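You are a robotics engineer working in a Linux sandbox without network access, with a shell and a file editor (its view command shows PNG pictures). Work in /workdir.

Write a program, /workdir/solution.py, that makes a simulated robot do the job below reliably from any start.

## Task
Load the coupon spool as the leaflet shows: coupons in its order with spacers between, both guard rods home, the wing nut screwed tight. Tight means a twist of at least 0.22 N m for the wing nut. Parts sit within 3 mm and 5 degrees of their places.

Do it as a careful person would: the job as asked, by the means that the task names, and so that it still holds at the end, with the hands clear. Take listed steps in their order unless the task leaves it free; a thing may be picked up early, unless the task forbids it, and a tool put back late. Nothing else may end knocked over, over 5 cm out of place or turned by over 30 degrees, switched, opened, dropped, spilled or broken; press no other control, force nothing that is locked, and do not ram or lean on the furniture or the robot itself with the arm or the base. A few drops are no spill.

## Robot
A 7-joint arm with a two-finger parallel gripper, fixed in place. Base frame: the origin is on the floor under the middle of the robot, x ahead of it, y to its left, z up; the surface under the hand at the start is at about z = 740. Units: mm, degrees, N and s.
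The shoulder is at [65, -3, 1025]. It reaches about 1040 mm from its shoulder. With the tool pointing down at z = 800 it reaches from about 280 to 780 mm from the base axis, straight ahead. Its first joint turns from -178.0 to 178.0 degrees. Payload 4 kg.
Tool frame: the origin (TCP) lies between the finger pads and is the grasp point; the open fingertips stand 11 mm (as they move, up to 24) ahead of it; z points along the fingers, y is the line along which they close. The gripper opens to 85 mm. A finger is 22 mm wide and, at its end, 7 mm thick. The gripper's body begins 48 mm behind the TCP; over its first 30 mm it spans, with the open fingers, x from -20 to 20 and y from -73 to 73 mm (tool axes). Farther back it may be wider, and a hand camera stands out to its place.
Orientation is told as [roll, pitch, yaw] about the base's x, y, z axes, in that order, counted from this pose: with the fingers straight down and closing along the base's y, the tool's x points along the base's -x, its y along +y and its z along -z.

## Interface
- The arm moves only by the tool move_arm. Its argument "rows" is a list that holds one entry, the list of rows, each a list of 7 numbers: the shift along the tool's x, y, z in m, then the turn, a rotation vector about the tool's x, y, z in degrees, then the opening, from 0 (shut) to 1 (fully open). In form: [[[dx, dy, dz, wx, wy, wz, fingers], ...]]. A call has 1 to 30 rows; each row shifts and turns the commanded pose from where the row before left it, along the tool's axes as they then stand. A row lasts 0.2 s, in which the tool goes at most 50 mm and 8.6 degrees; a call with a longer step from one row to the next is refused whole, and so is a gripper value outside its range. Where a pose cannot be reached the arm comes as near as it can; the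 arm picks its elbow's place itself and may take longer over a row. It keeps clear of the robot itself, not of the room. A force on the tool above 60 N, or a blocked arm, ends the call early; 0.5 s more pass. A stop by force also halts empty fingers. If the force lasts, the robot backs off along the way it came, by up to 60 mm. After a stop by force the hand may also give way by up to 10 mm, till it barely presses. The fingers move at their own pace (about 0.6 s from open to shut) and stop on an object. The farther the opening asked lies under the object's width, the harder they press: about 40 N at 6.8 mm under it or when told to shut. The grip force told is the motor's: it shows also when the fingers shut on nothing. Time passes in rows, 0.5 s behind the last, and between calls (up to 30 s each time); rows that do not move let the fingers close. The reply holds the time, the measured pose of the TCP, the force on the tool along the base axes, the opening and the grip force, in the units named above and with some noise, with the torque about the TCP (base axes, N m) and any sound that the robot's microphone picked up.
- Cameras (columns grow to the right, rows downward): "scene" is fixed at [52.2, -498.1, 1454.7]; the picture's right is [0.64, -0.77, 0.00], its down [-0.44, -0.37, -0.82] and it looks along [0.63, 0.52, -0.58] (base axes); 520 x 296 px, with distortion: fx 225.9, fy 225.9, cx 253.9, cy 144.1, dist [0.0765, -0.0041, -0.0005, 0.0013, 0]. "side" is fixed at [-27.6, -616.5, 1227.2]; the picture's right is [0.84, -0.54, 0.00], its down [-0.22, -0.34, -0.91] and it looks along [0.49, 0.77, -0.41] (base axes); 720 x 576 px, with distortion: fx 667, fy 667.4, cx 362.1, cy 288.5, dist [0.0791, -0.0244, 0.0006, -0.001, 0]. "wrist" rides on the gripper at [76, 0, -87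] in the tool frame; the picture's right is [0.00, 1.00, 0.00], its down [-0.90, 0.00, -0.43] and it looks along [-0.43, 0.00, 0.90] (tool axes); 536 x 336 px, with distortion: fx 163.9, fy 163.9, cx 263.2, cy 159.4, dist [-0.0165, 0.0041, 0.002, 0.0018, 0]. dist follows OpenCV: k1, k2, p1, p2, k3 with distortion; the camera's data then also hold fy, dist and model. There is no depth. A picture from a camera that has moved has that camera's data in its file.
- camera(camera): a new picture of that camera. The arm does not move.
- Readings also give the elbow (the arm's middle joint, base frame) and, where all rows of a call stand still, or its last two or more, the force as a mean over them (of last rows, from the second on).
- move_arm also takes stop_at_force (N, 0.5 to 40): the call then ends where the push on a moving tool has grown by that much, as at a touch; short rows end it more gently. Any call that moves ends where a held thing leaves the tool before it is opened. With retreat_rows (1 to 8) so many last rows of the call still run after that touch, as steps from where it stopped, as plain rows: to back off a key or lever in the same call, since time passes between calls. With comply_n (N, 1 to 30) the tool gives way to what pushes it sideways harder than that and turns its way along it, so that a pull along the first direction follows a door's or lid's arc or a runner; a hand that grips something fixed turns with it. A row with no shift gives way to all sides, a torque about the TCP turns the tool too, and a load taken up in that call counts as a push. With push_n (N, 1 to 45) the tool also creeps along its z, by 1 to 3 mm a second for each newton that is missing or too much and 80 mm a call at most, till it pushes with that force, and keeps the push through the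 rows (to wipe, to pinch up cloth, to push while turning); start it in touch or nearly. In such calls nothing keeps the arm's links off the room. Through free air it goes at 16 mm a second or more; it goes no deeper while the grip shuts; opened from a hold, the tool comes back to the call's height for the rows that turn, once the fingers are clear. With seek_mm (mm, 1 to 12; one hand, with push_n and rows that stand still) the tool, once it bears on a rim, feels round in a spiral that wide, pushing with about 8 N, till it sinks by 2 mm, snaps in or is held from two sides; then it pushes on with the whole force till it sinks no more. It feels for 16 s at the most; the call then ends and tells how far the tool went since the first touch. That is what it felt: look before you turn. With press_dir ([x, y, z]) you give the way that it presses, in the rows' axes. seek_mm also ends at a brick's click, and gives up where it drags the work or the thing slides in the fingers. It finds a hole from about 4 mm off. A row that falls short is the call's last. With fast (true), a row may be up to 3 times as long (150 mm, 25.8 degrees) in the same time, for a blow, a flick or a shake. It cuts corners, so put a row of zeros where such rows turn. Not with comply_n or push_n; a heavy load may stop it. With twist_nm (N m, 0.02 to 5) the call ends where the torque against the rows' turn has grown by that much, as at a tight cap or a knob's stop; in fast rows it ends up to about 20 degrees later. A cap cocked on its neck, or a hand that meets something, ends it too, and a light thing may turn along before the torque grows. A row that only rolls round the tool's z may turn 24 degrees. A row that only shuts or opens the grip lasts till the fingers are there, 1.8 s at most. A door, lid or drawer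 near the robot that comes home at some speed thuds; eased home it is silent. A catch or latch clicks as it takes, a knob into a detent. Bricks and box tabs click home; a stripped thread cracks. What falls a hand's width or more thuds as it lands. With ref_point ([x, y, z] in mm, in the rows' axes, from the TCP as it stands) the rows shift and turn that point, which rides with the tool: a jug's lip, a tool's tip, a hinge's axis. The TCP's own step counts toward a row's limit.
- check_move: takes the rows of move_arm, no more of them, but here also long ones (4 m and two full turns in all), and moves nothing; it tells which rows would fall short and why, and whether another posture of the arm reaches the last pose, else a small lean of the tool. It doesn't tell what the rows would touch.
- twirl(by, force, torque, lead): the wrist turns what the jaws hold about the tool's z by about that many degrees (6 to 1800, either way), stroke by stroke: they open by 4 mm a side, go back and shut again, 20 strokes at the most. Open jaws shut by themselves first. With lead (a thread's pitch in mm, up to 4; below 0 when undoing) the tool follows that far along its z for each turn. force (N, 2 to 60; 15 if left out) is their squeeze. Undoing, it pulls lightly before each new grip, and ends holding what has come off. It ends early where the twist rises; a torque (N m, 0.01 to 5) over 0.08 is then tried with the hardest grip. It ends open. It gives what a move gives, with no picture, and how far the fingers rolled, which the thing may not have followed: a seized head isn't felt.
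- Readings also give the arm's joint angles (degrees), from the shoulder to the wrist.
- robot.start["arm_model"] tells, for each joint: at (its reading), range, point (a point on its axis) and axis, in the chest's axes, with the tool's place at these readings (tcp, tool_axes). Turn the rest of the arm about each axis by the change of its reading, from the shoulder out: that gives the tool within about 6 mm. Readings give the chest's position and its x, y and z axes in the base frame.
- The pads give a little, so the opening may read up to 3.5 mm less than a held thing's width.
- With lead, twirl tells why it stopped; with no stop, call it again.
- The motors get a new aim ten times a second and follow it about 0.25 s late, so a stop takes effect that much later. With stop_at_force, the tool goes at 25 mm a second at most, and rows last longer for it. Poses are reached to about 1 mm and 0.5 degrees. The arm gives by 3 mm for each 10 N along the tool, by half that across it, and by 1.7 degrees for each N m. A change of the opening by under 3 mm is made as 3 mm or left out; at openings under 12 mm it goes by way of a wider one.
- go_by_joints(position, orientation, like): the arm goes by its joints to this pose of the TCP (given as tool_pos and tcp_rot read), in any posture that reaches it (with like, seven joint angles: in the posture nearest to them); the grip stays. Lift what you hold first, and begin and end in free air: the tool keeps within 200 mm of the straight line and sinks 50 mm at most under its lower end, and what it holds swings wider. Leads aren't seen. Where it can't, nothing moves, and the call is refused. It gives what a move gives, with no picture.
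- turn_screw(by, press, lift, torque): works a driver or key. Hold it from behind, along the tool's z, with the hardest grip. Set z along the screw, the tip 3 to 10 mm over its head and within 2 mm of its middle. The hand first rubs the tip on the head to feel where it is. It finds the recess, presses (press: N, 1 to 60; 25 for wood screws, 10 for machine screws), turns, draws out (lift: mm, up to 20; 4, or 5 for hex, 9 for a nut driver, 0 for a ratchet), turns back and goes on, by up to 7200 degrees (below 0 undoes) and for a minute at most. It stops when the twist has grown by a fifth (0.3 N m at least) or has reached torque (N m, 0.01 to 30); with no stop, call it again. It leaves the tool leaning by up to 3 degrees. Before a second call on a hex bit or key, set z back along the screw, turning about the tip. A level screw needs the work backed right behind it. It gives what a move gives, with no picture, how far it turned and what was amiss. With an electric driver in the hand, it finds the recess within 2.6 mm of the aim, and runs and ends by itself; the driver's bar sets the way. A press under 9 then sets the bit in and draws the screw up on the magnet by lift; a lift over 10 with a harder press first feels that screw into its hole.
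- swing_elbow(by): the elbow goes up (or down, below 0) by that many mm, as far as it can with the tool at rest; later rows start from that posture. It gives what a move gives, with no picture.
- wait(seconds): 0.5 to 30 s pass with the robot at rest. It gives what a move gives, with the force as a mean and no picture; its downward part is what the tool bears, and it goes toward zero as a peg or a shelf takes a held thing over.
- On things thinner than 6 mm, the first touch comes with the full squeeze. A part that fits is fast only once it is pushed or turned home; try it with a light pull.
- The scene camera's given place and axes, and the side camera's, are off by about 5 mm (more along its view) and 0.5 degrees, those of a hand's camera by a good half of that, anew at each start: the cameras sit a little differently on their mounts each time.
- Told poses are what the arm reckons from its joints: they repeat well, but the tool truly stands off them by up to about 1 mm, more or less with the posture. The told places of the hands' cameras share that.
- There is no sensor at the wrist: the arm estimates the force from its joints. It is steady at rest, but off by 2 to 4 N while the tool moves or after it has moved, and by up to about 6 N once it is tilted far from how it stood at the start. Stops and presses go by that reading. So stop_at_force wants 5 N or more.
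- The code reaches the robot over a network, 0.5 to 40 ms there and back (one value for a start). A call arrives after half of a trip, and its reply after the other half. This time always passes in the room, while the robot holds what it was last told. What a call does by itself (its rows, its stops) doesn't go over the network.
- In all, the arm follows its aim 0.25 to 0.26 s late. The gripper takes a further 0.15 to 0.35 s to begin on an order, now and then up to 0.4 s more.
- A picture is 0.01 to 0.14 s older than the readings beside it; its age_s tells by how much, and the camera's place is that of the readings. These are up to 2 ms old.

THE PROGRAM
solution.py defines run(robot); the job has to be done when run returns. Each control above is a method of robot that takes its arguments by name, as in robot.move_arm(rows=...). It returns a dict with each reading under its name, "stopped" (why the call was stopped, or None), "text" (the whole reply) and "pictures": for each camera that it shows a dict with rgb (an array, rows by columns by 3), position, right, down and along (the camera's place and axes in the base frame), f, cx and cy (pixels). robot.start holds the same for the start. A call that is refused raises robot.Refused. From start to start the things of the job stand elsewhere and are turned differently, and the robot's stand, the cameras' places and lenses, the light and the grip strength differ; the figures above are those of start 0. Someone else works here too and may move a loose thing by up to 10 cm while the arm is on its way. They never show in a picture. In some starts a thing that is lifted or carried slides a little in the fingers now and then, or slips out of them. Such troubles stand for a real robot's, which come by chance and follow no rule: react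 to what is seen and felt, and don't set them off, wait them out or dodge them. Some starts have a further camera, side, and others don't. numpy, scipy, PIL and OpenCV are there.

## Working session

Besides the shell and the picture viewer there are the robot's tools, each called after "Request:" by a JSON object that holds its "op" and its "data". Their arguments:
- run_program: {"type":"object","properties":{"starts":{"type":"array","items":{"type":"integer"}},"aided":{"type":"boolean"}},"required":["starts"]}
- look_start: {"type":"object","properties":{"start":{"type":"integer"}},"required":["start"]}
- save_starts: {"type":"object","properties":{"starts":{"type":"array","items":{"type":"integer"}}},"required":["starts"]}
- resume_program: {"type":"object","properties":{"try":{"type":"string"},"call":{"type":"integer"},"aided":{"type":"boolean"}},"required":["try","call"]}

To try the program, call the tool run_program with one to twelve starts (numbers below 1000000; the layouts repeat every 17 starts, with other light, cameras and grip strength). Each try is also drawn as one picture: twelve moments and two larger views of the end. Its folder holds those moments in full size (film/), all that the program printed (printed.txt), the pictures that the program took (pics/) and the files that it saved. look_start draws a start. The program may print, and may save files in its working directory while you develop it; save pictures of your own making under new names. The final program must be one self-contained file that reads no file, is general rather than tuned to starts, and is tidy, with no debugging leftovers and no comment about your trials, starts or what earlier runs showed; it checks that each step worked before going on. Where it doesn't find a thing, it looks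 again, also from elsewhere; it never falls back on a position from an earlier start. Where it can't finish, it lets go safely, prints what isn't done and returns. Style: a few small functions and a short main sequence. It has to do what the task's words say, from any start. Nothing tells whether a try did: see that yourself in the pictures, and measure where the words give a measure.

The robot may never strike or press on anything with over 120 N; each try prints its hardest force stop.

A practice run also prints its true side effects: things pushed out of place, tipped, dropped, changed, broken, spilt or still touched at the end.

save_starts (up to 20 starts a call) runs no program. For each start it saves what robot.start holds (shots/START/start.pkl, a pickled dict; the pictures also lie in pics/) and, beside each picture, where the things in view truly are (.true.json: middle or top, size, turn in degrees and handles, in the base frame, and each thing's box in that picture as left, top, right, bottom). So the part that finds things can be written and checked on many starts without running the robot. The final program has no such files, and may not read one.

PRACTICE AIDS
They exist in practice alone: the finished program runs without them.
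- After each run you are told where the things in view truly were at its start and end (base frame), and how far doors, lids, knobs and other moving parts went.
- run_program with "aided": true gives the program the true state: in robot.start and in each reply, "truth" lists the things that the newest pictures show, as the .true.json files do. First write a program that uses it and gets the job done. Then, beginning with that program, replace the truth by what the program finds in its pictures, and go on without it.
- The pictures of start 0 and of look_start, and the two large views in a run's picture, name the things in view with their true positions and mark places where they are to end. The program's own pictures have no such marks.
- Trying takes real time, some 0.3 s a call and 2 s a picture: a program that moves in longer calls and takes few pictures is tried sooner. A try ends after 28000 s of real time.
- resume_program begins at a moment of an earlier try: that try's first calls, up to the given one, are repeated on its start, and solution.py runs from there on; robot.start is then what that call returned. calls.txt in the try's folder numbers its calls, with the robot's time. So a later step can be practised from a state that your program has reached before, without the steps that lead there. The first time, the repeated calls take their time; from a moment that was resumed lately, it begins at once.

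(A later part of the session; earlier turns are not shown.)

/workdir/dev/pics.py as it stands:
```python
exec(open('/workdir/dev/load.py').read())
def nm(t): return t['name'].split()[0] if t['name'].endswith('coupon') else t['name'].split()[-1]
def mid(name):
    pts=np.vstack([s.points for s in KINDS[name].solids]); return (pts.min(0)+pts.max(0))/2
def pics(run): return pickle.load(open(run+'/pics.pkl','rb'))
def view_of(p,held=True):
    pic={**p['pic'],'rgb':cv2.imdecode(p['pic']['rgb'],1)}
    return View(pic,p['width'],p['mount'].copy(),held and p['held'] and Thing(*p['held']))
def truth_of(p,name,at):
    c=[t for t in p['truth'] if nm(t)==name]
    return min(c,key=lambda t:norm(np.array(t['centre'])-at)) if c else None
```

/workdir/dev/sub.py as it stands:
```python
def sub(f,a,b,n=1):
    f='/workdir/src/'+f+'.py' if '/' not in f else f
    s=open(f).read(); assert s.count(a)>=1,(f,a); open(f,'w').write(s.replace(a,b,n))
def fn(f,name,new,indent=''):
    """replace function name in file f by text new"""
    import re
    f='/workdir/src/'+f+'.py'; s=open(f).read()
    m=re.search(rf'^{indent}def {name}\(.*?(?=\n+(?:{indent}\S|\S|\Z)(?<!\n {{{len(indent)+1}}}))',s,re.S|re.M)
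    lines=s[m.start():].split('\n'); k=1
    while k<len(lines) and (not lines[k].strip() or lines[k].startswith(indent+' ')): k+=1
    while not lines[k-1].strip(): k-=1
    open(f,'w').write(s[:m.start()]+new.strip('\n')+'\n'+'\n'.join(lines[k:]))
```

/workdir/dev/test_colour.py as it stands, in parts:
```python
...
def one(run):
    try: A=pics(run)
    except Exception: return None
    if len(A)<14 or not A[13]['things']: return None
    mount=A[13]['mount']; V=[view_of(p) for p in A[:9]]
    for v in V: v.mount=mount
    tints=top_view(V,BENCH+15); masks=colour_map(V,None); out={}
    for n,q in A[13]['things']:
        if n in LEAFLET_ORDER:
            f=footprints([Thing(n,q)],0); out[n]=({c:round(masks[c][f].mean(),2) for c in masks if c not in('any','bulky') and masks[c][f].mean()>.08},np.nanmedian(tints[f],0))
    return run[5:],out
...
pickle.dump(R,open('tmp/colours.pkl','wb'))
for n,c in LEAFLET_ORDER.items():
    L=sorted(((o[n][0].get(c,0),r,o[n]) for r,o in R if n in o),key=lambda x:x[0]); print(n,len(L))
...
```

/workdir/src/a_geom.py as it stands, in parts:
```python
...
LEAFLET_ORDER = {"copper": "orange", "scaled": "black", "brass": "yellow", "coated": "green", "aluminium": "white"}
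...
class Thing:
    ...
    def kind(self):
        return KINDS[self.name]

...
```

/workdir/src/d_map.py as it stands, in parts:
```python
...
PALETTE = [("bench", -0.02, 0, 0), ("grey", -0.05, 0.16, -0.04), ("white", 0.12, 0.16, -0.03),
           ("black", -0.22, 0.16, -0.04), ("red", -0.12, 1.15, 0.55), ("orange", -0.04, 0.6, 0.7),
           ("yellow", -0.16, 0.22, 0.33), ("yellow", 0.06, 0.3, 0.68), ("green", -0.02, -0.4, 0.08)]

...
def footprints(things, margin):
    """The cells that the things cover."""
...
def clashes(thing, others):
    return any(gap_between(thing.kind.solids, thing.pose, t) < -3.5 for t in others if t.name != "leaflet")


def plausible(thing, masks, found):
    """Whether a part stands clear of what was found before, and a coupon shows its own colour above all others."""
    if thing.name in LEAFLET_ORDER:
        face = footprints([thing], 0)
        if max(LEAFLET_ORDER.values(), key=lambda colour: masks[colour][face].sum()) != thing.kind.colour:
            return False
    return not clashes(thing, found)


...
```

```bash
cd /workdir && cat > /tmp/edit.py <<'EOF'
exec(open('/workdir/dev/sub.py').read())
fn('d_map','plausible','''
def plausible(thing, masks, found):
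    """Whether a part stands clear of what was found before, and a coupon's face shows its own colour."""
    coloured = thing.name not in LEAFLET_ORDER or masks[thing.kind.colour][footprints([thing], 0)].mean() > 0.25
    return coloured and not clashes(thing, found)
''')
sub('d_map','''           ("black", -0.22, 0.16, -0.04), ("red", -0.12, 1.15, 0.55), ("orange", -0.04, 0.6, 0.7),
           ("yellow", -0.16, 0.22, 0.33), ("yellow", 0.06, 0.3, 0.68), ("green", -0.02, -0.4, 0.08)]''',
'''           ("black", -0.22, 0.16, -0.04), ("red", -0.12, 1.15, 0.55), ("green", -0.02, -0.4, 0.08),
           ("orange", -0.04, 0.6, 0.7), ("orange", -0.04, 0.45, 0.44),
           ("yellow", -0.16, 0.22, 0.33), ("yellow", 0.06, 0.3, 0.68), ("yellow", 0.14, 0.16, 0.28)]''')
s=open('/workdir/dev/test_colour.py').read()
s=s.replace("if n in LEAFLET_ORDER:","if n in list(LEAFLET_ORDER)+['spacer','nut','base','bar']:").replace("for n,c in LEAFLET_ORDER.items():","for n,c in (LEAFLET_ORDER|dict(spacer='white',nut='yellow',base='grey',bar='red')).items():").replace('L[:6]','L[:4]')
open('/workdir/dev/test_colour.py','w').write(s)
EOF
python3 /tmp/edit.py; timeout 570 python3 dev/test_colour.py runs/046_* runs/045_* runs/044_* runs/040_* runs/038_* runs/036_* runs/033_*
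```

```text
copper 61
   046_start162 {'orange': 0.75, 'yellow': 0.18} [-0.05  0.47  0.44]
   045_start151 {'orange': 0.75, 'yellow': 0.18} [-0.05  0.4   0.45]
   045_start145 {'orange': 0.79, 'yellow': 0.15} [-0.04  0.47  0.46]
   040_start121 {'orange': 0.79, 'yellow': 0.12} [-0.06  0.56  0.55]
  range [-0.12  0.4   0.44] [-0.05  0.59  0.61] [0.01 0.67 0.71]
scaled 61
   046_start163 {'black': 0.94} [-0.17  0.17 -0.05]
   046_start164 {'black': 0.97} [-0.19  0.17 -0.04]
   040_start122 {'black': 0.97} [-0.22  0.17 -0.06]
   040_start125 {'black': 0.97} [-0.2   0.18 -0.06]
  range [-0.25  0.15 -0.07] [-0.22  0.17 -0.05] [-0.17  0.18 -0.04]
brass 62
   038_start97 {'black': 0.15, 'yellow': 0.8} [0.03 0.24 0.6 ]
   045_start137 {'black': 0.12, 'yellow': 0.81} [-0.03  0.27  0.6 ]
   036_start92 {'black': 0.12, 'yellow': 0.81} [0.02 0.27 0.53]
   038_start115 {'grey': 0.11, 'yellow': 0.82} [0.02 0.26 0.44]
  range [-0.06  0.14  0.2 ] [0.04 0.26 0.6 ] [0.19 0.33 0.7 ]
coated 62
   046_start164 {'bench': 0.21, 'green': 0.75} [-0.04 -0.33  0.08]
   038_start115 {'bench': 0.25, 'green': 0.75} [-0.04 -0.3   0.07]
   033_start70 {'bench': 0.11, 'black': 0.14, 'green': 0.75} [-0.06 -0.39  0.07]
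   046_start163 {'bench': 0.24, 'green': 0.76} [-0.02 -0.29  0.07]
  range [-0.1  -0.43  0.06] [-0.06 -0.39  0.07] [-0.01 -0.28  0.08]
aluminium 62
   040_start120 {'grey': 0.15, 'white': 0.66, 'black': 0.2} [ 0.07  0.16 -0.04]
   045_start137 {'grey': 0.17, 'white': 0.67, 'black': 0.16} [ 0.08  0.14 -0.06]
   036_start91 {'grey': 0.29, 'white': 0.67} [ 0.1   0.17 -0.06]
   033_start70 {'grey': 0.1, 'white': 0.69, 'black': 0.21} [ 0.13  0.15 -0.04]
  range [ 0.07  0.12 -0.09] [ 0.14  0.16 -0.04] [0.24 0.19 0.03]
spacer 62
   046_start153 {'grey': 0.23, 'white': 0.59, 'black': 0.11} [0.09 0.16 0.01]
   046_start168 {'bench': 0.15, 'grey': 0.08, 'white': 0.69} [ 0.14  0.11 -0.04]
   040_start124 {'bench': 0.11, 'grey': 0.11, 'white': 0.7} [ 0.12  0.09 -0.07]
   033_start77 {'bench': 0.13, 'grey': 0.1, 'white': 0.7} [ 0.11  0.13 -0.06]
  range [ 0.08  0.09 -0.08] [ 0.14  0.14 -0.03] [0.2  0.17 0.02]
nut 62
   033_start83 {'bench': 0.29, 'orange': 0.24, 'yellow': 0.45} [-0.07  0.23  0.35]
   045_start145 {'bench': 0.26, 'orange': 0.17, 'yellow': 0.49} [-0.06  0.21  0.31]
   038_start116 {'bench': 0.22, 'orange': 0.2, 'yellow': 0.51} [-0.11  0.22  0.35]
   046_start167 {'bench': 0.22, 'orange': 0.19, 'yellow': 0.52} [-0.11  0.23  0.36]
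  range [-0.22  0.15  0.22] [-0.11  0.19  0.33] [-0.06  0.26  0.48]
base 63
   046_start153 {'white': 0.91} [ 0.18  0.18 -0.01]
   046_start164 {'white': 0.93} [ 0.12  0.16 -0.01]
   045_start136 {'white': 0.94} [0.17 0.19 0.  ]
   045_start139 {'white': 0.93} [ 0.12  0.18 -0.01]
  range [ 0.01  0.16 -0.04] [ 0.06  0.17 -0.  ] [0.18 0.2  0.03]
bar 61
   044_start133 {'grey': 0.08, 'red': 0.46, 'orange': 0.41} [-0.04  0.81  0.35]
   045_start151 {'red': 0.53, 'orange': 0.37} [-0.08  0.84  0.39]
   045_start145 {'grey': 0.1, 'red': 0.54, 'orange': 0.32} [-0.08  0.86  0.38]
   046_start162 {'grey': 0.11, 'red': 0.55, 'orange': 0.3} [-0.06  0.86  0.38]
  range [-0.12  0.81  0.35] [-0.08  0.97  0.45] [-0.03  1.14  0.54]
```

```bash
cd /workdir; ls; wc -l src/*; cat src/b_view.py
```

```text
__pycache__
dev
old
pics
runs
shots
solution.py
src
src_ctx4
src_ctx5
src_ctx6
src_ctx7
src_ctx8
start0
tmp
  262 src/a_geom.py
  190 src/b_view.py
  133 src/c_arm.py
  142 src/d_map.py
  239 src/e_plan.py
  501 src/f_steps.py
 1467 total

# ---------------------------------------------------------------- measuring in pictures

CAMERA_ON_TOOL = pose((76.3, 0, -87.3)) @ pose(turn=(0, -25.48, 0)) @ pose(turn=(0, 0, 90))
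MOUNT_DOUBT = np.array([3, 3, 3, 0.3, 0.3, 0.3])
ON_BENCH = np.array([8, 8, 0.01, 0.01, 0.01, 8])     # doubts about a pose, as six numbers


class View:
    """A wrist picture. mount, shared by all views, corrects the camera's told pose."""

    def __init__(self, picture, width, mount, held=None):
        self.rgb = picture["rgb"].astype(np.float32)
        self.width, self.mount = int(round(width)), mount
        self.told = pose(picture["position"])
        self.told[:3, :3] = Rotation.from_matrix(
            np.column_stack([picture[k] for k in ("right", "down", "along")])).as_matrix()
        self.tool = self.told @ inv(CAMERA_ON_TOOL)
        self.load = [Thing(held.name, self.tool @ held.pose)] if held else []
        self.focal = np.array([picture["f"], picture.get("fy", picture["f"])])
        self.centre = np.array([picture["cx"], picture["cy"]])
        self.distortion = picture.get("dist", np.zeros(5))
        light = cv2.GaussianBlur((self.rgb / 255) ** 2, (0, 0), 0.6)      # edges are true in linear light
        gain = 16 / np.sqrt(cv2.GaussianBlur(light.mean(2), (0, 0), 4)[..., None] + 0.01)
        self.slopes = [cv2.Sobel(light, cv2.CV_32F, *order) * gain for order in ((1, 0), (0, 1))]

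    @property
    def camera(self):
        return self.told @ pose(self.mount[:3], self.mount[3:])

    def pixels(self, points, camera=None):
        seen = placed(inv(self.camera if camera is None else camera), points)
        x, y = np.moveaxis((seen[..., :2] / seen[..., 2:].clip(1)).clip(-3, 3), -1, 0)
        k1, k2, p1, p2, k3 = self.distortion
        r2 = x * x + y * y
        radial = 1 + r2 * (k1 + r2 * (k2 + r2 * k3))
        return self.centre + self.focal * np.stack([x * radial + 2 * p1 * x * y + p2 * (r2 + 2 * x * x),
                                                    y * radial + 2 * p2 * x * y + p1 * (r2 + 2 * y * y)], -1)

    def outline(self, thing, others):
        """The thing's visible edge points (own axes), their normals and weights (pixels of outline)."""
        eye = self.camera[:3, 3]
        own_eye = placed(inv(thing.pose), eye)
        points, steps, crease = map(np.concatenate, zip(*(s.edges(own_eye) for s in thing.kind.solids)))
        world = placed(thing.pose, points)
        pixels = self.pixels(world)
        shown = (pixels > 4).all(1) & (pixels < np.array(self.rgb.shape[1::-1]) - 5).all(1)
        screens = [(thing.kind.solids, thing.pose, -0.1), (hand_solids(self.width)[:7], self.tool, 1.0)]
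        screens += [(o.kind.solids, o.pose, 0.5) for o in others + self.load
                    if o is not thing and norm((o.at - thing.at)[:2]) < 220]
        for solids, frame, margin in screens:
            for solid in solids:
                shown[shown] = ~solid.hides(placed(inv(frame), world[shown]), placed(inv(frame), eye), margin)
        along = self.pixels(placed(thing.pose, points + steps))[shown] - pixels[shown]
        length = norm(along, axis=1) + 1e-9
        faint = np.where(crease[shown], 0.05 if thing.kind.colour == "black" else 0.4, 1)
        telling = np.where(points[shown, 2] < 1 - SHAFT, 5, 1)      # only its tip shows how a rod slopes
        return points[shown], along[:, ::-1] * [-1, 1] / length[:, None], length * faint * telling

    def contrast(self, pixels, normals):
        """The change of colour per pixel across the edges; one row for each normal."""
        dx, dy = (cv2.remap(s, pixels.astype(np.float32), None, cv2.INTER_CUBIC) for s in self.slopes)
        return norm(dx * normals[:, None, :1] + dy * normals[:, None, 1:], axis=2)

    def nearest_edges(self, pixels, normals, span):
        """How far along each normal the picture's edge lies, and how clear it is (0 to 1)."""
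        shifts = np.arange(-span - 0.5, span + 0.6, 0.5)
        profile = self.contrast(pixels[:, None] + shifts[:, None] * normals[:, None], normals)
        inner = profile[:, 1:-1]
        peak = (inner >= profile[:, :-2]) & (inner > profile[:, 2:])
        best = np.argmax(peak * np.sqrt(inner) * np.exp(-1.4 * (shifts[1:-1] / span) ** 2), 1)
        rows = np.arange(len(best))
        a, b, c = (profile[rows, best + k] for k in range(3))
        shift = shifts[best + 1] + 0.25 * ((a - c) / np.minimum(a - 2 * b + c, -1e-6)).clip(-1, 1)
        return shift, peak[rows, best] * ((b - 3) / 12).clip(0, 1)


def edge_equations(thing, view, others, span):
    """Weighted equations that move the thing (6 unknowns) and the camera (6) onto the edges."""
    points, normals, length = view.outline(thing, others)
    if len(points) < 5:
        return np.zeros((0, 12)), np.zeros(0)
    world, camera = placed(thing.pose, points), view.camera
    pixels = view.pixels(world)
    shift, clear = view.nearest_edges(pixels, normals, span)
    nudges = 0.05 * np.eye(6)
    moved = ([view.pixels(placed(nudged(thing.pose, d), points), camera) for d in nudges]
             + [view.pixels(world, camera @ pose(d[:3], d[3:])) for d in nudges])
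    slopes = ((np.array(moved) - pixels) * normals).sum(2).T / 0.05
    weight = np.sqrt(clear * length / (1 + (3 * shift / span) ** 2))
    return slopes * weight[:, None], shift * weight


def fit(things, views, others, doubt=ON_BENCH, spans=(4, 3, 2, 1.5, 1.5), calibrate=False):
    """Moves the things, and with calibrate the camera's mount, till their edges match."""
    gone, mount = np.zeros((len(things), 6)), views[0].mount
    stiff = np.r_[np.tile(1 / doubt, len(things)), 1 / MOUNT_DOUBT if calibrate else np.full(6, 1e4)]
    for span in spans:
        left, right = [np.diag(stiff)], [-stiff * np.r_[gone.ravel(), mount * calibrate]]
        for (i, thing), view in product(enumerate(things), views):
            slopes, shift = edge_equations(thing, view, others, span)
            rows = np.zeros((len(shift), len(stiff)))
            rows[:, 6 * i:6 * i + 6], rows[:, -6:] = slopes[:, :6], slopes[:, 6:]
            left.append(rows)
            right.append(shift)
        step = np.linalg.lstsq(np.vstack(left), np.concatenate(right), rcond=None)[0].reshape(-1, 6)
        for thing, change in zip(things, step):
            thing.pose = nudged(thing.pose, change)
        gone += step[:-1]
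        mount += step[-1] * calibrate


def evidence(thing, views, others):
    """How much of the thing's outline the pictures bear out, and how much of it should show (pixels)."""
    sums = np.zeros(2)
    for view in views:
        points, normals, length = view.outline(thing, others)
        if len(points) >= 5:
            shift, clear = view.nearest_edges(view.pixels(placed(thing.pose, points)), normals, 1.5)
            sums += length @ (np.sqrt(clear) * (np.abs(shift) < 0.8)), length.sum()
    return sums


def quality(thing, views, others):
    """The share of the thing's visible edges that the pictures bear out."""
    found, total = evidence(thing, views, others)
    return found / max(total, 25)


def enough(name):
    """The quality at which a thing counts as seen; a rod's shiny shaft and the grey holder have faint edges."""
    return 0.3 if name in ("rod", "holder") else 0.42


def search(thing, views, others, heading=0.0, **ranges):
    """Moves the thing to the best of a grid of shifts (x, y, z) and turns (rx, ry, rz), x towards heading.

    Returns how much the pictures speak for it there.
    """
    grid = np.array(list(product(*(ranges.get(k, [0.0]) for k in ("x", "y", "z", "rx", "ry", "rz")))))
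    grid = placed(pose(turn=heading * UP), grid.reshape(-1, 2, 3)).reshape(-1, 6)
    turns = Rotation.from_rotvec(grid[:, 3:], degrees=True).as_matrix()
    score = -1e-3 * norm(grid, axis=1)
    for view in views:
        points, normals, length = view.outline(thing, others)
        for batch in np.array_split(np.arange(len(grid)), len(grid) // 100 + 1) if len(points) >= 5 else []:
            moved = np.einsum("kij,nj->nki", turns[batch], points @ thing.pose[:3, :3].T) + grid[batch, :3] + thing.at
            score[batch] += length @ (np.sqrt(view.contrast(view.pixels(moved), normals).clip(2, 30)) - 2.8)
    thing.pose = nudged(thing.pose, grid[np.argmax(score)])
    return score.max()


def settled(thing, others):
    """The thing; a lying rod has sunk till its head and its shaft rest on what is under them."""
    if thing.name == "rod" and not thing.upright:
        height = floor_under(thing.middle, others) + thing.kind.lying[90]
        level = pose((*thing.middle[:2], height), (bearing(thing.pose[:3, 2]) + 90) * UP)
        rise = max(np.arctan2(floor_under(placed(level, (0, far, 0)), others) + 4 - height, far)
                   for far in range(40, 140, 11))
        thing.pose = level @ pose(turn=(90 + np.degrees(rise), 0, 0)) @ inv(thing.kind.holds[0].frame)
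    return thing


def locate(thing, views, others, reach, guesses=(), swing=None):
    """Measures a resting thing within reach (and swing) of its pose, or of the best guess. Returns the quality."""
    others = [t for t in others if t is not thing]
    trials = [settled(Thing(thing.name, guess), others) for guess in guesses or [thing.pose]]
    shifts = around(reach, reach / 5)
    turns = around(swing or reach, 2) if len(trials) == 1 or thing.name == "rod" else [0]
    best = max(trials, key=lambda t: search(t, views, others, x=shifts, y=shifts,
                                            rz=[0] if t.kind.round and t.upright else turns))
    search(settled(best, others), views, others, x=around(1.2, 0.6), y=around(1.2, 0.6),
           rz=[0] if best.kind.round and best.upright else around(1, 0.5))
    tilt = 3 * (best.name == "nut" and not best.upright)
    fit([best], views, others, ON_BENCH + [0, 0, 0, tilt, tilt, 0], (2, 2, 1.5, 1.5))
    thing.pose = best.pose
    return quality(best, views, others)


def resting_poses(thing, others):
    """The ways in which a thing may stand or lie about where it is."""
    kind = thing.kind
    spot = np.r_[thing.middle[:2], floor_under(thing.middle, others) if kind.holds else BENCH]
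    if not kind.lying:
        flat = pose(spot, bearing(thing.pose[:3, 0]) * UP)
        over_pegs = thing.name in LEAFLET_ORDER and BENCH < spot[2] < BENCH + PLATE - 1
        return [flat, raised(flat, BENCH + PEG - spot[2])] if over_pegs else [flat]
    return ([] if thing.name == "rod" else every_turn(pose(spot), 180 if kind.round else 15)) + [
        pose(spot + height * UP, turn * UP) @ pose(turn=(tilt, 0, 0)) @ inv(kind.holds[0].frame)
        for turn in ANY_WAY for tilt, height in kind.lying.items()]
```

```bash
cd /workdir; cat dev/test_colour.py; cat dev/build.sh; cat dev/sum.sh; cat dev/test_survey.py; ls runs | tail -40
```

```text
# colour shares of the coupons in the first survey of each run
import os; os.environ['OMP_NUM_THREADS']=os.environ['OPENBLAS_NUM_THREADS']='1'
exec(open('dev/pics.py').read())
from multiprocessing import Pool
cv2.setNumThreads(1)
def one(run):
    try: A=pics(run)
    except Exception: return None
    if len(A)<14 or not A[13]['things']: return None
    mount=A[13]['mount']; V=[view_of(p) for p in A[:9]]
    for v in V: v.mount=mount
    tints=top_view(V,BENCH+15); masks=colour_map(V,None); out={}
    for n,q in A[13]['things']:
        if n in list(LEAFLET_ORDER)+['spacer','nut','base','bar']:
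            f=footprints([Thing(n,q)],0); out[n]=({c:round(masks[c][f].mean(),2) for c in masks if c not in('any','bulky') and masks[c][f].mean()>.08},np.nanmedian(tints[f],0))
    return run[5:],out
with Pool(2) as p: R=[r for r in p.imap(one,sys.argv[1:]) if r]
pickle.dump(R,open('tmp/colours.pkl','wb'))
for n,c in (LEAFLET_ORDER|dict(spacer='white',nut='yellow',base='grey',bar='red')).items():
    L=sorted(((o[n][0].get(c,0),r,o[n]) for r,o in R if n in o),key=lambda x:x[0]); print(n,len(L))
    for x in L[:4]: print('  ',x[1],{k:float(v) for k,v in x[2][0].items()},x[2][1].round(2))
    T=np.array([x[2][1] for x in L]); print('  range',T.min(0).round(2),np.median(T,0).round(2),T.max(0).round(2))
#!/bin/bash
# build.sh [dev files...]
cd /workdir; cat src/*.py > solution.py
for f in "$@"; do echo >> solution.py; cat dev/$f.py >> solution.py; done
python3 -m py_compile solution.py && wc -l solution.py
#!/bin/bash
for r in "$@"; do echo "== $r $(grep -c . $r/calls.txt) calls; lastT $(grep 'wait T' $r/log.txt | tail -1 | sed 's/.*T \[//; s/\].*//' | awk '{print $3}') adv $(grep -c '> turn_bar' $r/log.txt)"; grep -E 'PRINT|VERDICT|Traceback|Error|TEXT|MISSING' $r/log.txt | sed 's/found .* MISSING/MISSING/' | cut -c1-220; done
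# the first survey of each run, offline
import os; os.environ['OMP_NUM_THREADS']=os.environ['OPENBLAS_NUM_THREADS']='1'
exec(open('dev/pics.py').read())
from multiprocessing import Pool
cv2.setNumThreads(1)
def one(run):
    global view_from,overhead
    A=pics(run)[:12]; it=iter(A); t0=time.time()
    class R: start=dict(tool_pos=[300,300,1000],tcp_rot=[0,0,0],width=85)
    cell=Cell(R)
    def view_from(cell,tool):
        v=view_of(next(it)); v.mount=cell.mount; return v
    try: survey(cell,0)
    except Trouble as t: return f'{run} {t}'
    tr={(nm(u),tuple(u['centre'])) for p in A for u in p['truth']}; out=[]
    for t in cell.loose:
        c=[norm((placed(t.pose,mid(t.name))-x)[:2]) for n,x in tr if n==t.name]
        if c and min(c)>3 and t.name!='leaflet': out.append(f'{t.name} {min(c):.0f}')
    miss=list(FIXTURES+STEPS)
    for t in cell.loose: miss.remove(t.name)
    pegs=[placed(b.pose,(*p,PEG)) for b in cell.named("board") for p in PEGS]; C=cell.named(*LEAFLET_ORDER)
    return f"{run[5:]} missing {miss} off {out} z {[int(t.at[2]) for t in C if abs(t.at[2]-762)>1]} peg {max(min(norm((t.at-p)[:2]) for p in pegs) for t in C):.1f} {time.time()-t0:.0f}s"
with Pool(2) as p:
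    for r in p.imap(one,sys.argv[1:]): print(r,flush=True)
038_start118
038_start97
039_start118
040_start119
040_start120
040_start121
040_start122
040_start123
040_start124
040_start125
040_start126
040_start127
040_start128
041_start126
042_start126
043_start126
044_start129
044_start131
044_start133
044_start135
045_start136
045_start137
045_start138
045_start139
045_start140
045_start141
045_start144
045_start145
045_start150
045_start151
046_start153
046_start154
046_start161
046_start162
046_start163
046_start164
046_start167
046_start168
046_start178
046_start179
```

```bash
cd /workdir; cat src/a_geom.py src/c_arm.py
```

```text
"""Loads the coupon spool as its leaflet shows, guided by the wrist camera.

Every part has a simple solid model. Parts are found in a top-down map of the
bench and then measured by fitting the model's edges to close pictures, on the
bench as well as in the hand. Units: mm, degrees, N. Poses are 4 x 4 matrices.
"""
from collections import namedtuple
from contextlib import suppress
from dataclasses import dataclass
from functools import lru_cache
from itertools import product

import cv2
import numpy as np
from numpy.linalg import inv, norm
from scipy.spatial import ConvexHull
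from scipy.spatial.transform import Rotation

# The coupons with their colours, from the bottom up as the leaflet shows them.
LEAFLET_ORDER = {"copper": "orange", "scaled": "black", "brass": "yellow", "coated": "green", "aluminium": "white"}
STEPS = [name for coupon in LEAFLET_ORDER for name in (coupon, "spacer")] + ["bar", "rod", "rod", "nut"]

FIXTURES = ["base", "board", "holder", "leaflet"]

BENCH = 740.0
PLATE, COLLAR, POST = 16.0, 30.5, 155.0     # heights on the spool base
ROD_HOLE, SHAFT = 60.0, 130.0               # from the post to a guard rod; the length under its head
PEG, HOLDER_SLOT = 22.0, (30.0, 0, 134.0)   # where coupons and rods are kept
SHOULDER = np.array([60.0, 0.0, 1025.0])
UPPER_ARM, FOREARM, WRIST = 420.8, 314.4, 310.0     # from the shoulder to elbow, wrist joint and TCP
REACH = (262.0, 715.0)                      # usable span from shoulder to wrist
MAX_SPIN = 160.0                            # hand's heading against the arm's
CLEAR = POST + 30                           # over the bench, where hand and load pass everything
LIFT = 45.0                                 # straight up, till a part is free of its peg or holder
NUT_START, PITCH = 143.0, 1.25               # where the nut rests on the thread; how far a turn takes it
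JAMMED = 11.0                               # the slope at which the top bar wedges on post and rod
BAR_LEAD = 2.5                              # by how much the nut drags the top bar round as it tightens
TIGHT = 0.6                                 # N m; the task's 0.22, and a margin for the rough reading
RIGHTING = 60.0                             # the hand's lean as it stands a lying part up
UP = np.array([0.0, 0.0, 1.0])


class Trouble(Exception):
    """A step went wrong, but may be tried again."""


class Blocked(Trouble):
    """The robot's own stand is in the arm's way."""


# ---------------------------------------------------------------- geometry

def pose(at=(0, 0, 0), turn=(0, 0, 0)):
    """The pose with this origin and rotation vector."""
    result = np.eye(4)
    result[:3, :3] = Rotation.from_rotvec(turn, degrees=True).as_matrix()
    result[:3, 3] = at
    return result


def numbers(frame):
    """Origin and rotation vector of a pose, as six numbers."""
    return np.r_[frame[:3, 3], Rotation.from_matrix(frame[:3, :3]).as_rotvec(degrees=True)]


def placed(frame, points):
    return np.asarray(points) @ frame[:3, :3].T + frame[:3, 3]


def around(span, step):
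    return np.arange(-span, span + step / 2, step)


def raised(frame, height):
    return pose(height * UP) @ frame


def nudged(frame, change):
    """The pose shifted along, and turned in place about, the room's axes by six numbers."""
    return pose(frame[:3, 3] + change[:3], change[3:]) @ pose(-frame[:3, 3]) @ frame


def every_turn(frame, step):
    return [frame @ pose(turn=turn * UP) for turn in range(-90, 90, step)]


def bearing(vector):
    return np.degrees(np.arctan2(vector[1], vector[0]))


def wrap(angle, period=360):
    return (angle + period / 2) % period - period / 2


def hand_pose(at, heading, lean=0.0):
    """Fingers down, camera towards heading; a lean swings the fingers that way."""
    return pose(at, heading * UP) @ pose(turn=(0, -lean, 0)) @ pose(turn=(180, 0, 0))


def heading_of(tool):
    return bearing(tool[:3, 1]) + 90


class Solid:
    """A convex body whose edges are sampled in short pieces."""

    def __init__(self, corners, piece=2.0, hollow=False):
        hull, self.hollow = ConvexHull(corners), hollow
        self.faces = hull.equations
        self.planes = np.unique(hull.equations.round(5), axis=0)
        pieces = []
        for i, k in product(range(len(hull.simplices)), range(3)):
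            j = hull.neighbors[i, k]
            bend = self.faces[i, :3] @ self.faces[j, :3]
            if j > i and bend < 0.9999:
                a, b = hull.points[np.delete(hull.simplices[i], k)]
                n = int(np.ceil(norm(b - a) / piece))
                pieces += [(a + (b - a) * (m + 0.5) / n, (b - a) / n, (i, j), bend < 0.8) for m in range(n)]
        self.points, self.steps, self.sides, self.sharp = map(np.array, zip(*pieces))

    def edges(self, eye):
        """Middles and lengthwise steps of the edges that face eye, and which of them are mere creases."""
        front = (self.faces @ np.r_[eye, 1] > 0)[self.sides]
        shown = (front[:, 0] != front[:, 1]) | (front[:, 0] & self.sharp)
        return self.points[shown], self.steps[shown], front[shown].all(1) != self.hollow

    def hides(self, points, eye, margin):
        """Which of the points lie behind this body, grown by margin."""
        a = points @ self.planes[:, :3].T + self.planes[:, 3] - margin
        b = self.planes @ np.r_[eye, 1] - margin
        cut = a / np.where(np.abs(a - b) < 1e-9, 1e-9, a - b)
        return np.where(a > b, cut, 0).max(1).clip(0) < np.where(a <= b, cut, 1).min(1).clip(None, 1)

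    def gap(self, points):
        """A lower bound of the distance to the nearest of the points."""
        return (points @ self.planes[:, :3].T + self.planes[:, 3]).max(1).min()


def block(xs, ys, zs, piece=2.0):
    return Solid(list(product(xs, ys, zs)), piece)


def cylinder(radius, low, high, x=0.0, y=0.0, **options):
    angles = np.radians(np.arange(0, 360, 10))
    return Solid([(x + radius * np.cos(a), y + radius * np.sin(a), z) for a in angles for z in (low, high)], **options)


def hole(radius, face, x=0.0):
    """A hole's rim in the face at this height: a plug that barely stands out."""
    return cylinder(radius, face - 2, face + 0.02, x, hollow=True)


def fingertips(width):
    """How far the fingertips stand ahead of the TCP at this opening."""
    return 57.15 * np.sqrt(1 - (width / 114.3 - 0.1) ** 2) - 32.9


@lru_cache(maxsize=None)
def hand_solids(width):
    """Fingers and palm, then gripper body, wrist and the two camera housings."""
    tip, half, solids = fingertips(width), width / 2, []
    for side in (-1, 1):
        def level(x, inner, outer, z):
            return list(product((-x, x), (side * inner, side * outer), (z,)))
        solids += [Solid(level(11, half, half + 7, tip) + level(11, half, half + 7, tip - 38), 5),
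                   Solid(level(8, half + 6, half + 11, tip - 11) + level(14, half + 6, half + 24, tip - 40), 5),
                   Solid(level(20, half + 1, half + 31, tip - 37) + level(20, 8, 73, -90), 8)]
    return solids + [block((-20, 20), (-40, 40), (-80, -48), 8), cylinder(40, -145, -78, piece=30),
                     cylinder(49, -360, -145, piece=40), block((-60, 102), (-20, 20), (-122, -72), 8),
                     block((0, 90), (-48, 48), (-175, -138), 12)]


@dataclass(eq=False)
class Kind:
    """A kind of thing in its own axes; z runs along its hole or shaft."""
    solids: list
    colour: str
    size: tuple             # its outline from above: length and width, or a diameter
    holds: tuple = ()       # where it can be gripped, the best place first
    thick: float = 0.0      # what it adds to the stack
    round: bool = False
    lying: dict = None      # if it can lie on its side: for each tilt of its axis, the height of its first hold


# The pads meet the part at frame and close along one of the ways (angles about its z); the tips reach depth lower.
Hold = namedtuple("Hold", "width frame depth ways")
ANY_WAY, ACROSS, ALONG = range(0, 360, 15), (90, 270), (0, 180)
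WING = [(7, 1), (11, 2.5), (22, 12.3), (21.3, 22), (14.5, 22.6), (7, 9)]
PEGS = [(-42, -43), (42, -43), (-84, 43), (0, 43), (84, 43)]
KINDS = {
    name: Kind([cylinder(24.75, 0, 5), hole(5.8, 5)], colour, (48,), [Hold(48, pose(2.5 * UP), 8, ANY_WAY)], 5, True)
    for name, colour in LEAFLET_ORDER.items()
} | {
    "spacer": Kind([cylinder(11.8, 0, 14), hole(5.7, 14)], "white", (23,),
                   [Hold(23, pose(7 * UP), 5.5, ANY_WAY), Hold(14, pose(7 * UP, (0, 90, 0)), 5.5, ALONG)],
                   14, True, {90: 11.5}),
    "bar": Kind([block((-75.5, 75.5), (-16, 16), (0, 10)), hole(5.7, 10), hole(4.7, 10, ROD_HOLE),
                 hole(4.7, 10, -ROD_HOLE)], "red", (152, 32),
                [Hold(32, pose((x, 0, 5)), 3.5, ACROSS) for x in (0, -20, 20, -40, 40, -60, 60)], 10),
    "rod": Kind([cylinder(7.9, 0, 16), cylinder(3.9, -SHAFT, 0.5, piece=4)], "black", (17,),
                [Hold(16, pose(9 * UP), 7, ANY_WAY)]
                + [Hold(7.5, pose(-z * UP, (0, skew, 0)), 4, ALONG)
                   for skew in (0, -25, 25) for z in (55, 25, 90, 120)],
                0, True, {90: 8}),
    "nut": Kind([cylinder(8.7, 0, 11.7), hole(4.5, 11.7)]
                + [Solid([(s * x, y, z) for x, z in WING for y in (-2.1, 2.1)]) for s in (-1, 1)], "yellow", (44, 22),
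                [Hold(18, pose(6 * UP), 3, ACROSS), Hold(44, pose(13.5 * UP), 8, ALONG),
                 Hold(16, pose(8 * UP, (0, 90, 0)), 7, ALONG)], 0, False, {90: 9, 119: 10.5}),
    "base": Kind([block((-80, 80), (-42, 42), (PLATE - 0.3, PLATE), 3), cylinder(11.5, 15, COLLAR),
                  cylinder(4.8, 29, 132, piece=4), cylinder(3.9, 131, POST - 1.5),
                  hole(5.7, PLATE, ROD_HOLE), hole(5.7, PLATE, -ROD_HOLE)], "any", (160, 84)),
    "holder": Kind([block((-55, 55), (-28, 28), (0, 40), 3)], "any", (114, 60)),
    "board": Kind([block((-120, 120), (-80, 80), (0, 8), 4)]
                  + [cylinder(radius, 8, top, *peg, piece=8) for peg in PEGS for radius, top in ((11, PEG), (4, 28))],
                  "any", (240, 160)),
    "leaflet": Kind([Solid([(x, y, z) for x in (-210, 210) for y, z in ((-8, 0), (186, 0), (119, 265))], 4)],
                    "bulky", (420, 20)),
}


@dataclass(eq=False)
class Thing:
    name: str
    pose: np.ndarray

    @property
    def kind(self):
        return KINDS[self.name]

    @property
    def at(self):
        return self.pose[:3, 3]

    @property
    def middle(self):
        return (self.pose @ self.kind.holds[0].frame)[:3, 3] if self.kind.holds else self.at

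    @property
    def upright(self):
        return self.pose[2, 2] > 0.7


def points_of(solids, frame):
    return placed(frame, np.vstack([s.points for s in solids]))


def gap_between(solids, frame, thing):
    """The clearance between a thing and these solids, which stand at frame."""
    between = inv(thing.pose) @ frame
    mine, its = points_of(solids, between), points_of(thing.kind.solids, inv(between))[::3]
    return min([s.gap(mine) for s in thing.kind.solids] + [s.gap(its) for s in solids])


def floor_under(point, things):
    """The height of the bench under the point, or of the fixture or the part of the stack that stands there."""
    floors = [BENCH]
    for thing in things:
        top = thing.at[2] + thing.kind.solids[0].points[:, 2].max()
        if thing.name in ("board", "base", "holder") or thing.kind.thick and BENCH + COLLAR < top < point[2]:
            floors += [top] * bool((np.abs(placed(inv(thing.pose), point)[:2]) < np.divide(thing.kind.size, 2)).all())
    return max(floors)


# ---------------------------------------------------------------- moving the arm

def to_polar(tool):
    """A pose as the wrist's distance and bearing from the arm's axis, height, spin and tilt."""
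    wrist, heading = placed(tool, -WRIST * UP) - SHOULDER, heading_of(tool)
    tilt = numbers(inv(hand_pose((0, 0, 0), heading)) @ tool)[3:]
    return np.r_[norm(wrist[:2]), bearing(wrist), tool[2, 3], wrap(heading - bearing(wrist)), tilt]


def from_polar(out, azimuth, height, spin, *tilt):
    wrist = placed(pose(SHOULDER, azimuth * UP), (out, 0, 0))
    tool = hand_pose(wrist, azimuth + spin) @ pose(turn=tilt) @ pose(WRIST * UP)
    return raised(tool, height - tool[2, 3])


def in_reach(tool):
    """The pose, shifted towards or away from the arm's axis as far as the reach demands."""
    wrist = placed(tool, -WRIST * UP) - SHOULDER
    out = np.sqrt(max(np.clip(norm(wrist), *REACH) ** 2 - wrist[2] ** 2, 0))
    return pose(np.r_[wrist[:2] * (out / norm(wrist[:2]) - 1), 0]) @ tool


def wrist_joints(tool):
    """The last three joint angles at this pose, with the elbow over the line from shoulder to wrist."""
    wrist = placed(tool, -WRIST * UP) - SHOULDER
    span = norm(wrist)
    pitch = np.arccos(wrist[2] / span) + np.arccos((span ** 2 + FOREARM ** 2 - UPPER_ARM ** 2) / (2 * span * FOREARM))
    forearm = pose(turn=bearing(wrist) * UP) @ pose(turn=(0, np.degrees(pitch), 0))
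    return Rotation.from_matrix((forearm.T @ tool @ pose(turn=180 * UP))[:3, :3]).as_euler("ZYZ", degrees=True)


def reachable(tool):
    if not np.allclose(in_reach(tool), tool) or abs(to_polar(tool)[3]) > MAX_SPIN:
        return False
    swivel, bend, roll = wrist_joints(tool)
    return abs(swivel) < 130 and 14 < bend < 110 and abs(roll) < MAX_SPIN


def sampled(curve, step):
    """Poses along curve(0) to curve(1), close enough to be one row each; the last one twice."""
    marks = [curve(s) for s in np.linspace(0, 1, 9)]
    strides = np.array([numbers(inv(a) @ b) for a, b in zip(marks, marks[1:])])
    count = 8 * max(norm(strides[:, :3], axis=1).max() / step, norm(strides[:, 3:], axis=1).max() / 8)
    return [curve(s) for s in np.linspace(0, 1, int(count) + 2)[1:]] + [marks[-1]]


def line(start, end, step=35):
    change = numbers(inv(start) @ end)
    return sampled(lambda s: start @ pose(s * change[:3], s * change[3:]), step)


class Arm:
    """The robot, moved by poses. Rows add to the commanded pose, which aim keeps track of."""

    def __init__(self, robot):
        self.robot, self.reading = robot, robot.start
        self.aim, self.opening = self.tool, 85.0

    @property
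    def tool(self):
        frame = pose(self.reading["tool_pos"])
        frame[:3, :3] = Rotation.from_euler("xyz", self.reading["tcp_rot"], degrees=True).as_matrix() * [-1, 1, -1]
        return frame

    @property
    def width(self):
        return self.reading["width"]

    def rows(self, path):
        """The rows that lead from aim through the poses, in the robot's tenths, and where each ends."""
        rows, passed = [], [self.aim]
        for target in path:
            stride = numbers(inv(passed[-1]) @ target).round(1)
            rows.append(np.r_[stride[:3] / 1000, stride[3:], self.opening / 85].tolist())
            passed.append(passed[-1] @ pose(stride[:3], stride[3:]))
        return [rows], passed

    def follow(self, path, **options):
        """Goes through the poses. Returns why the arm was stopped, or None."""
        for first in range(0, len(path), 30):
            rows, passed = self.rows(path[first:first + 30])
            self.reading, self.aim = self.robot.move_arm(rows=rows, **options), passed[-1]
            stopped = self.reading["stopped"] or "out of reach" * ("out of reach" in self.reading["text"])
            if stopped:
                way = [p for a, b in zip(passed, passed[1:]) for p in line(a, b, 0.5)]
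                nearest = min(way, key=lambda p: norm(numbers(inv(p) @ self.tool)))
                self.aim = nearest if "on the row's line" in stopped else self.tool
                if "left the tool" in stopped:
                    raise Trouble("the part slipped out of the fingers")
                return stopped
        return None

    def move(self, path):
        """Goes through poses in free air, then draws aim towards the measured pose."""
        stopped = self.follow(path)
        if stopped:
            raise (Blocked if "robot's body" in stopped else Trouble)(f"the arm was stopped: {stopped}")
        off, play = numbers(inv(self.aim) @ self.tool), np.repeat([1.5, 0.5], 3)
        off -= 0.9 * off.clip(-play, play)
        self.aim = self.aim @ pose(off[:3], off[3:])
        if norm(off) > 6:
            raise Trouble("the arm fell short of its aim")

    def slide(self, target, step=35):
        self.move(line(self.aim, target, step))

    def feel(self, target, force=7):
        """Goes slowly towards target and stops at a touch. Returns how far short it ended."""
        self.follow(line(self.aim, target, 5), stop_at_force=force)
        return norm(self.tool[:3, 3] - target[:3, 3])

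    def arc(self, start, end):
        """Poses from start to end round the arm's axis. The wrist is not wound up, nor spun while it leans far."""
        first, last, roll = to_polar(start), to_polar(end), self.reading["joint angles"][6]
        first[3] = roll + wrap(first[3] - roll)
        upright = [p * (np.arange(7) < 4) for p in (first, last) if abs(p[5]) > 30 and abs(last[3] - first[3]) > 20]
        marks = [first, *upright, last]
        return [p for a, b in zip(marks, marks[1:]) for p in sampled(lambda s: from_polar(*(a + s * (b - a))), 40)]

    def unwind(self):
        """Swings the elbow back over the line from shoulder to wrist; long ways let it drift aside."""
        turn, pitch, swivel, *_ = self.reading["joint angles"]
        if abs(swivel) > 18 and abs(pitch) > 12 and abs(turn - to_polar(self.tool)[1]) < 70:
            self.reading = self.robot.swing_elbow(by=100)

    def set_opening(self, opening):
        self.opening = float(np.clip(opening, 0, 85))
        self.follow([self.aim])

    def twist(self):
        """The torque about the upright, at rest."""
        return self.robot.wait(seconds=0.5)["wrist_torque"][2]
```

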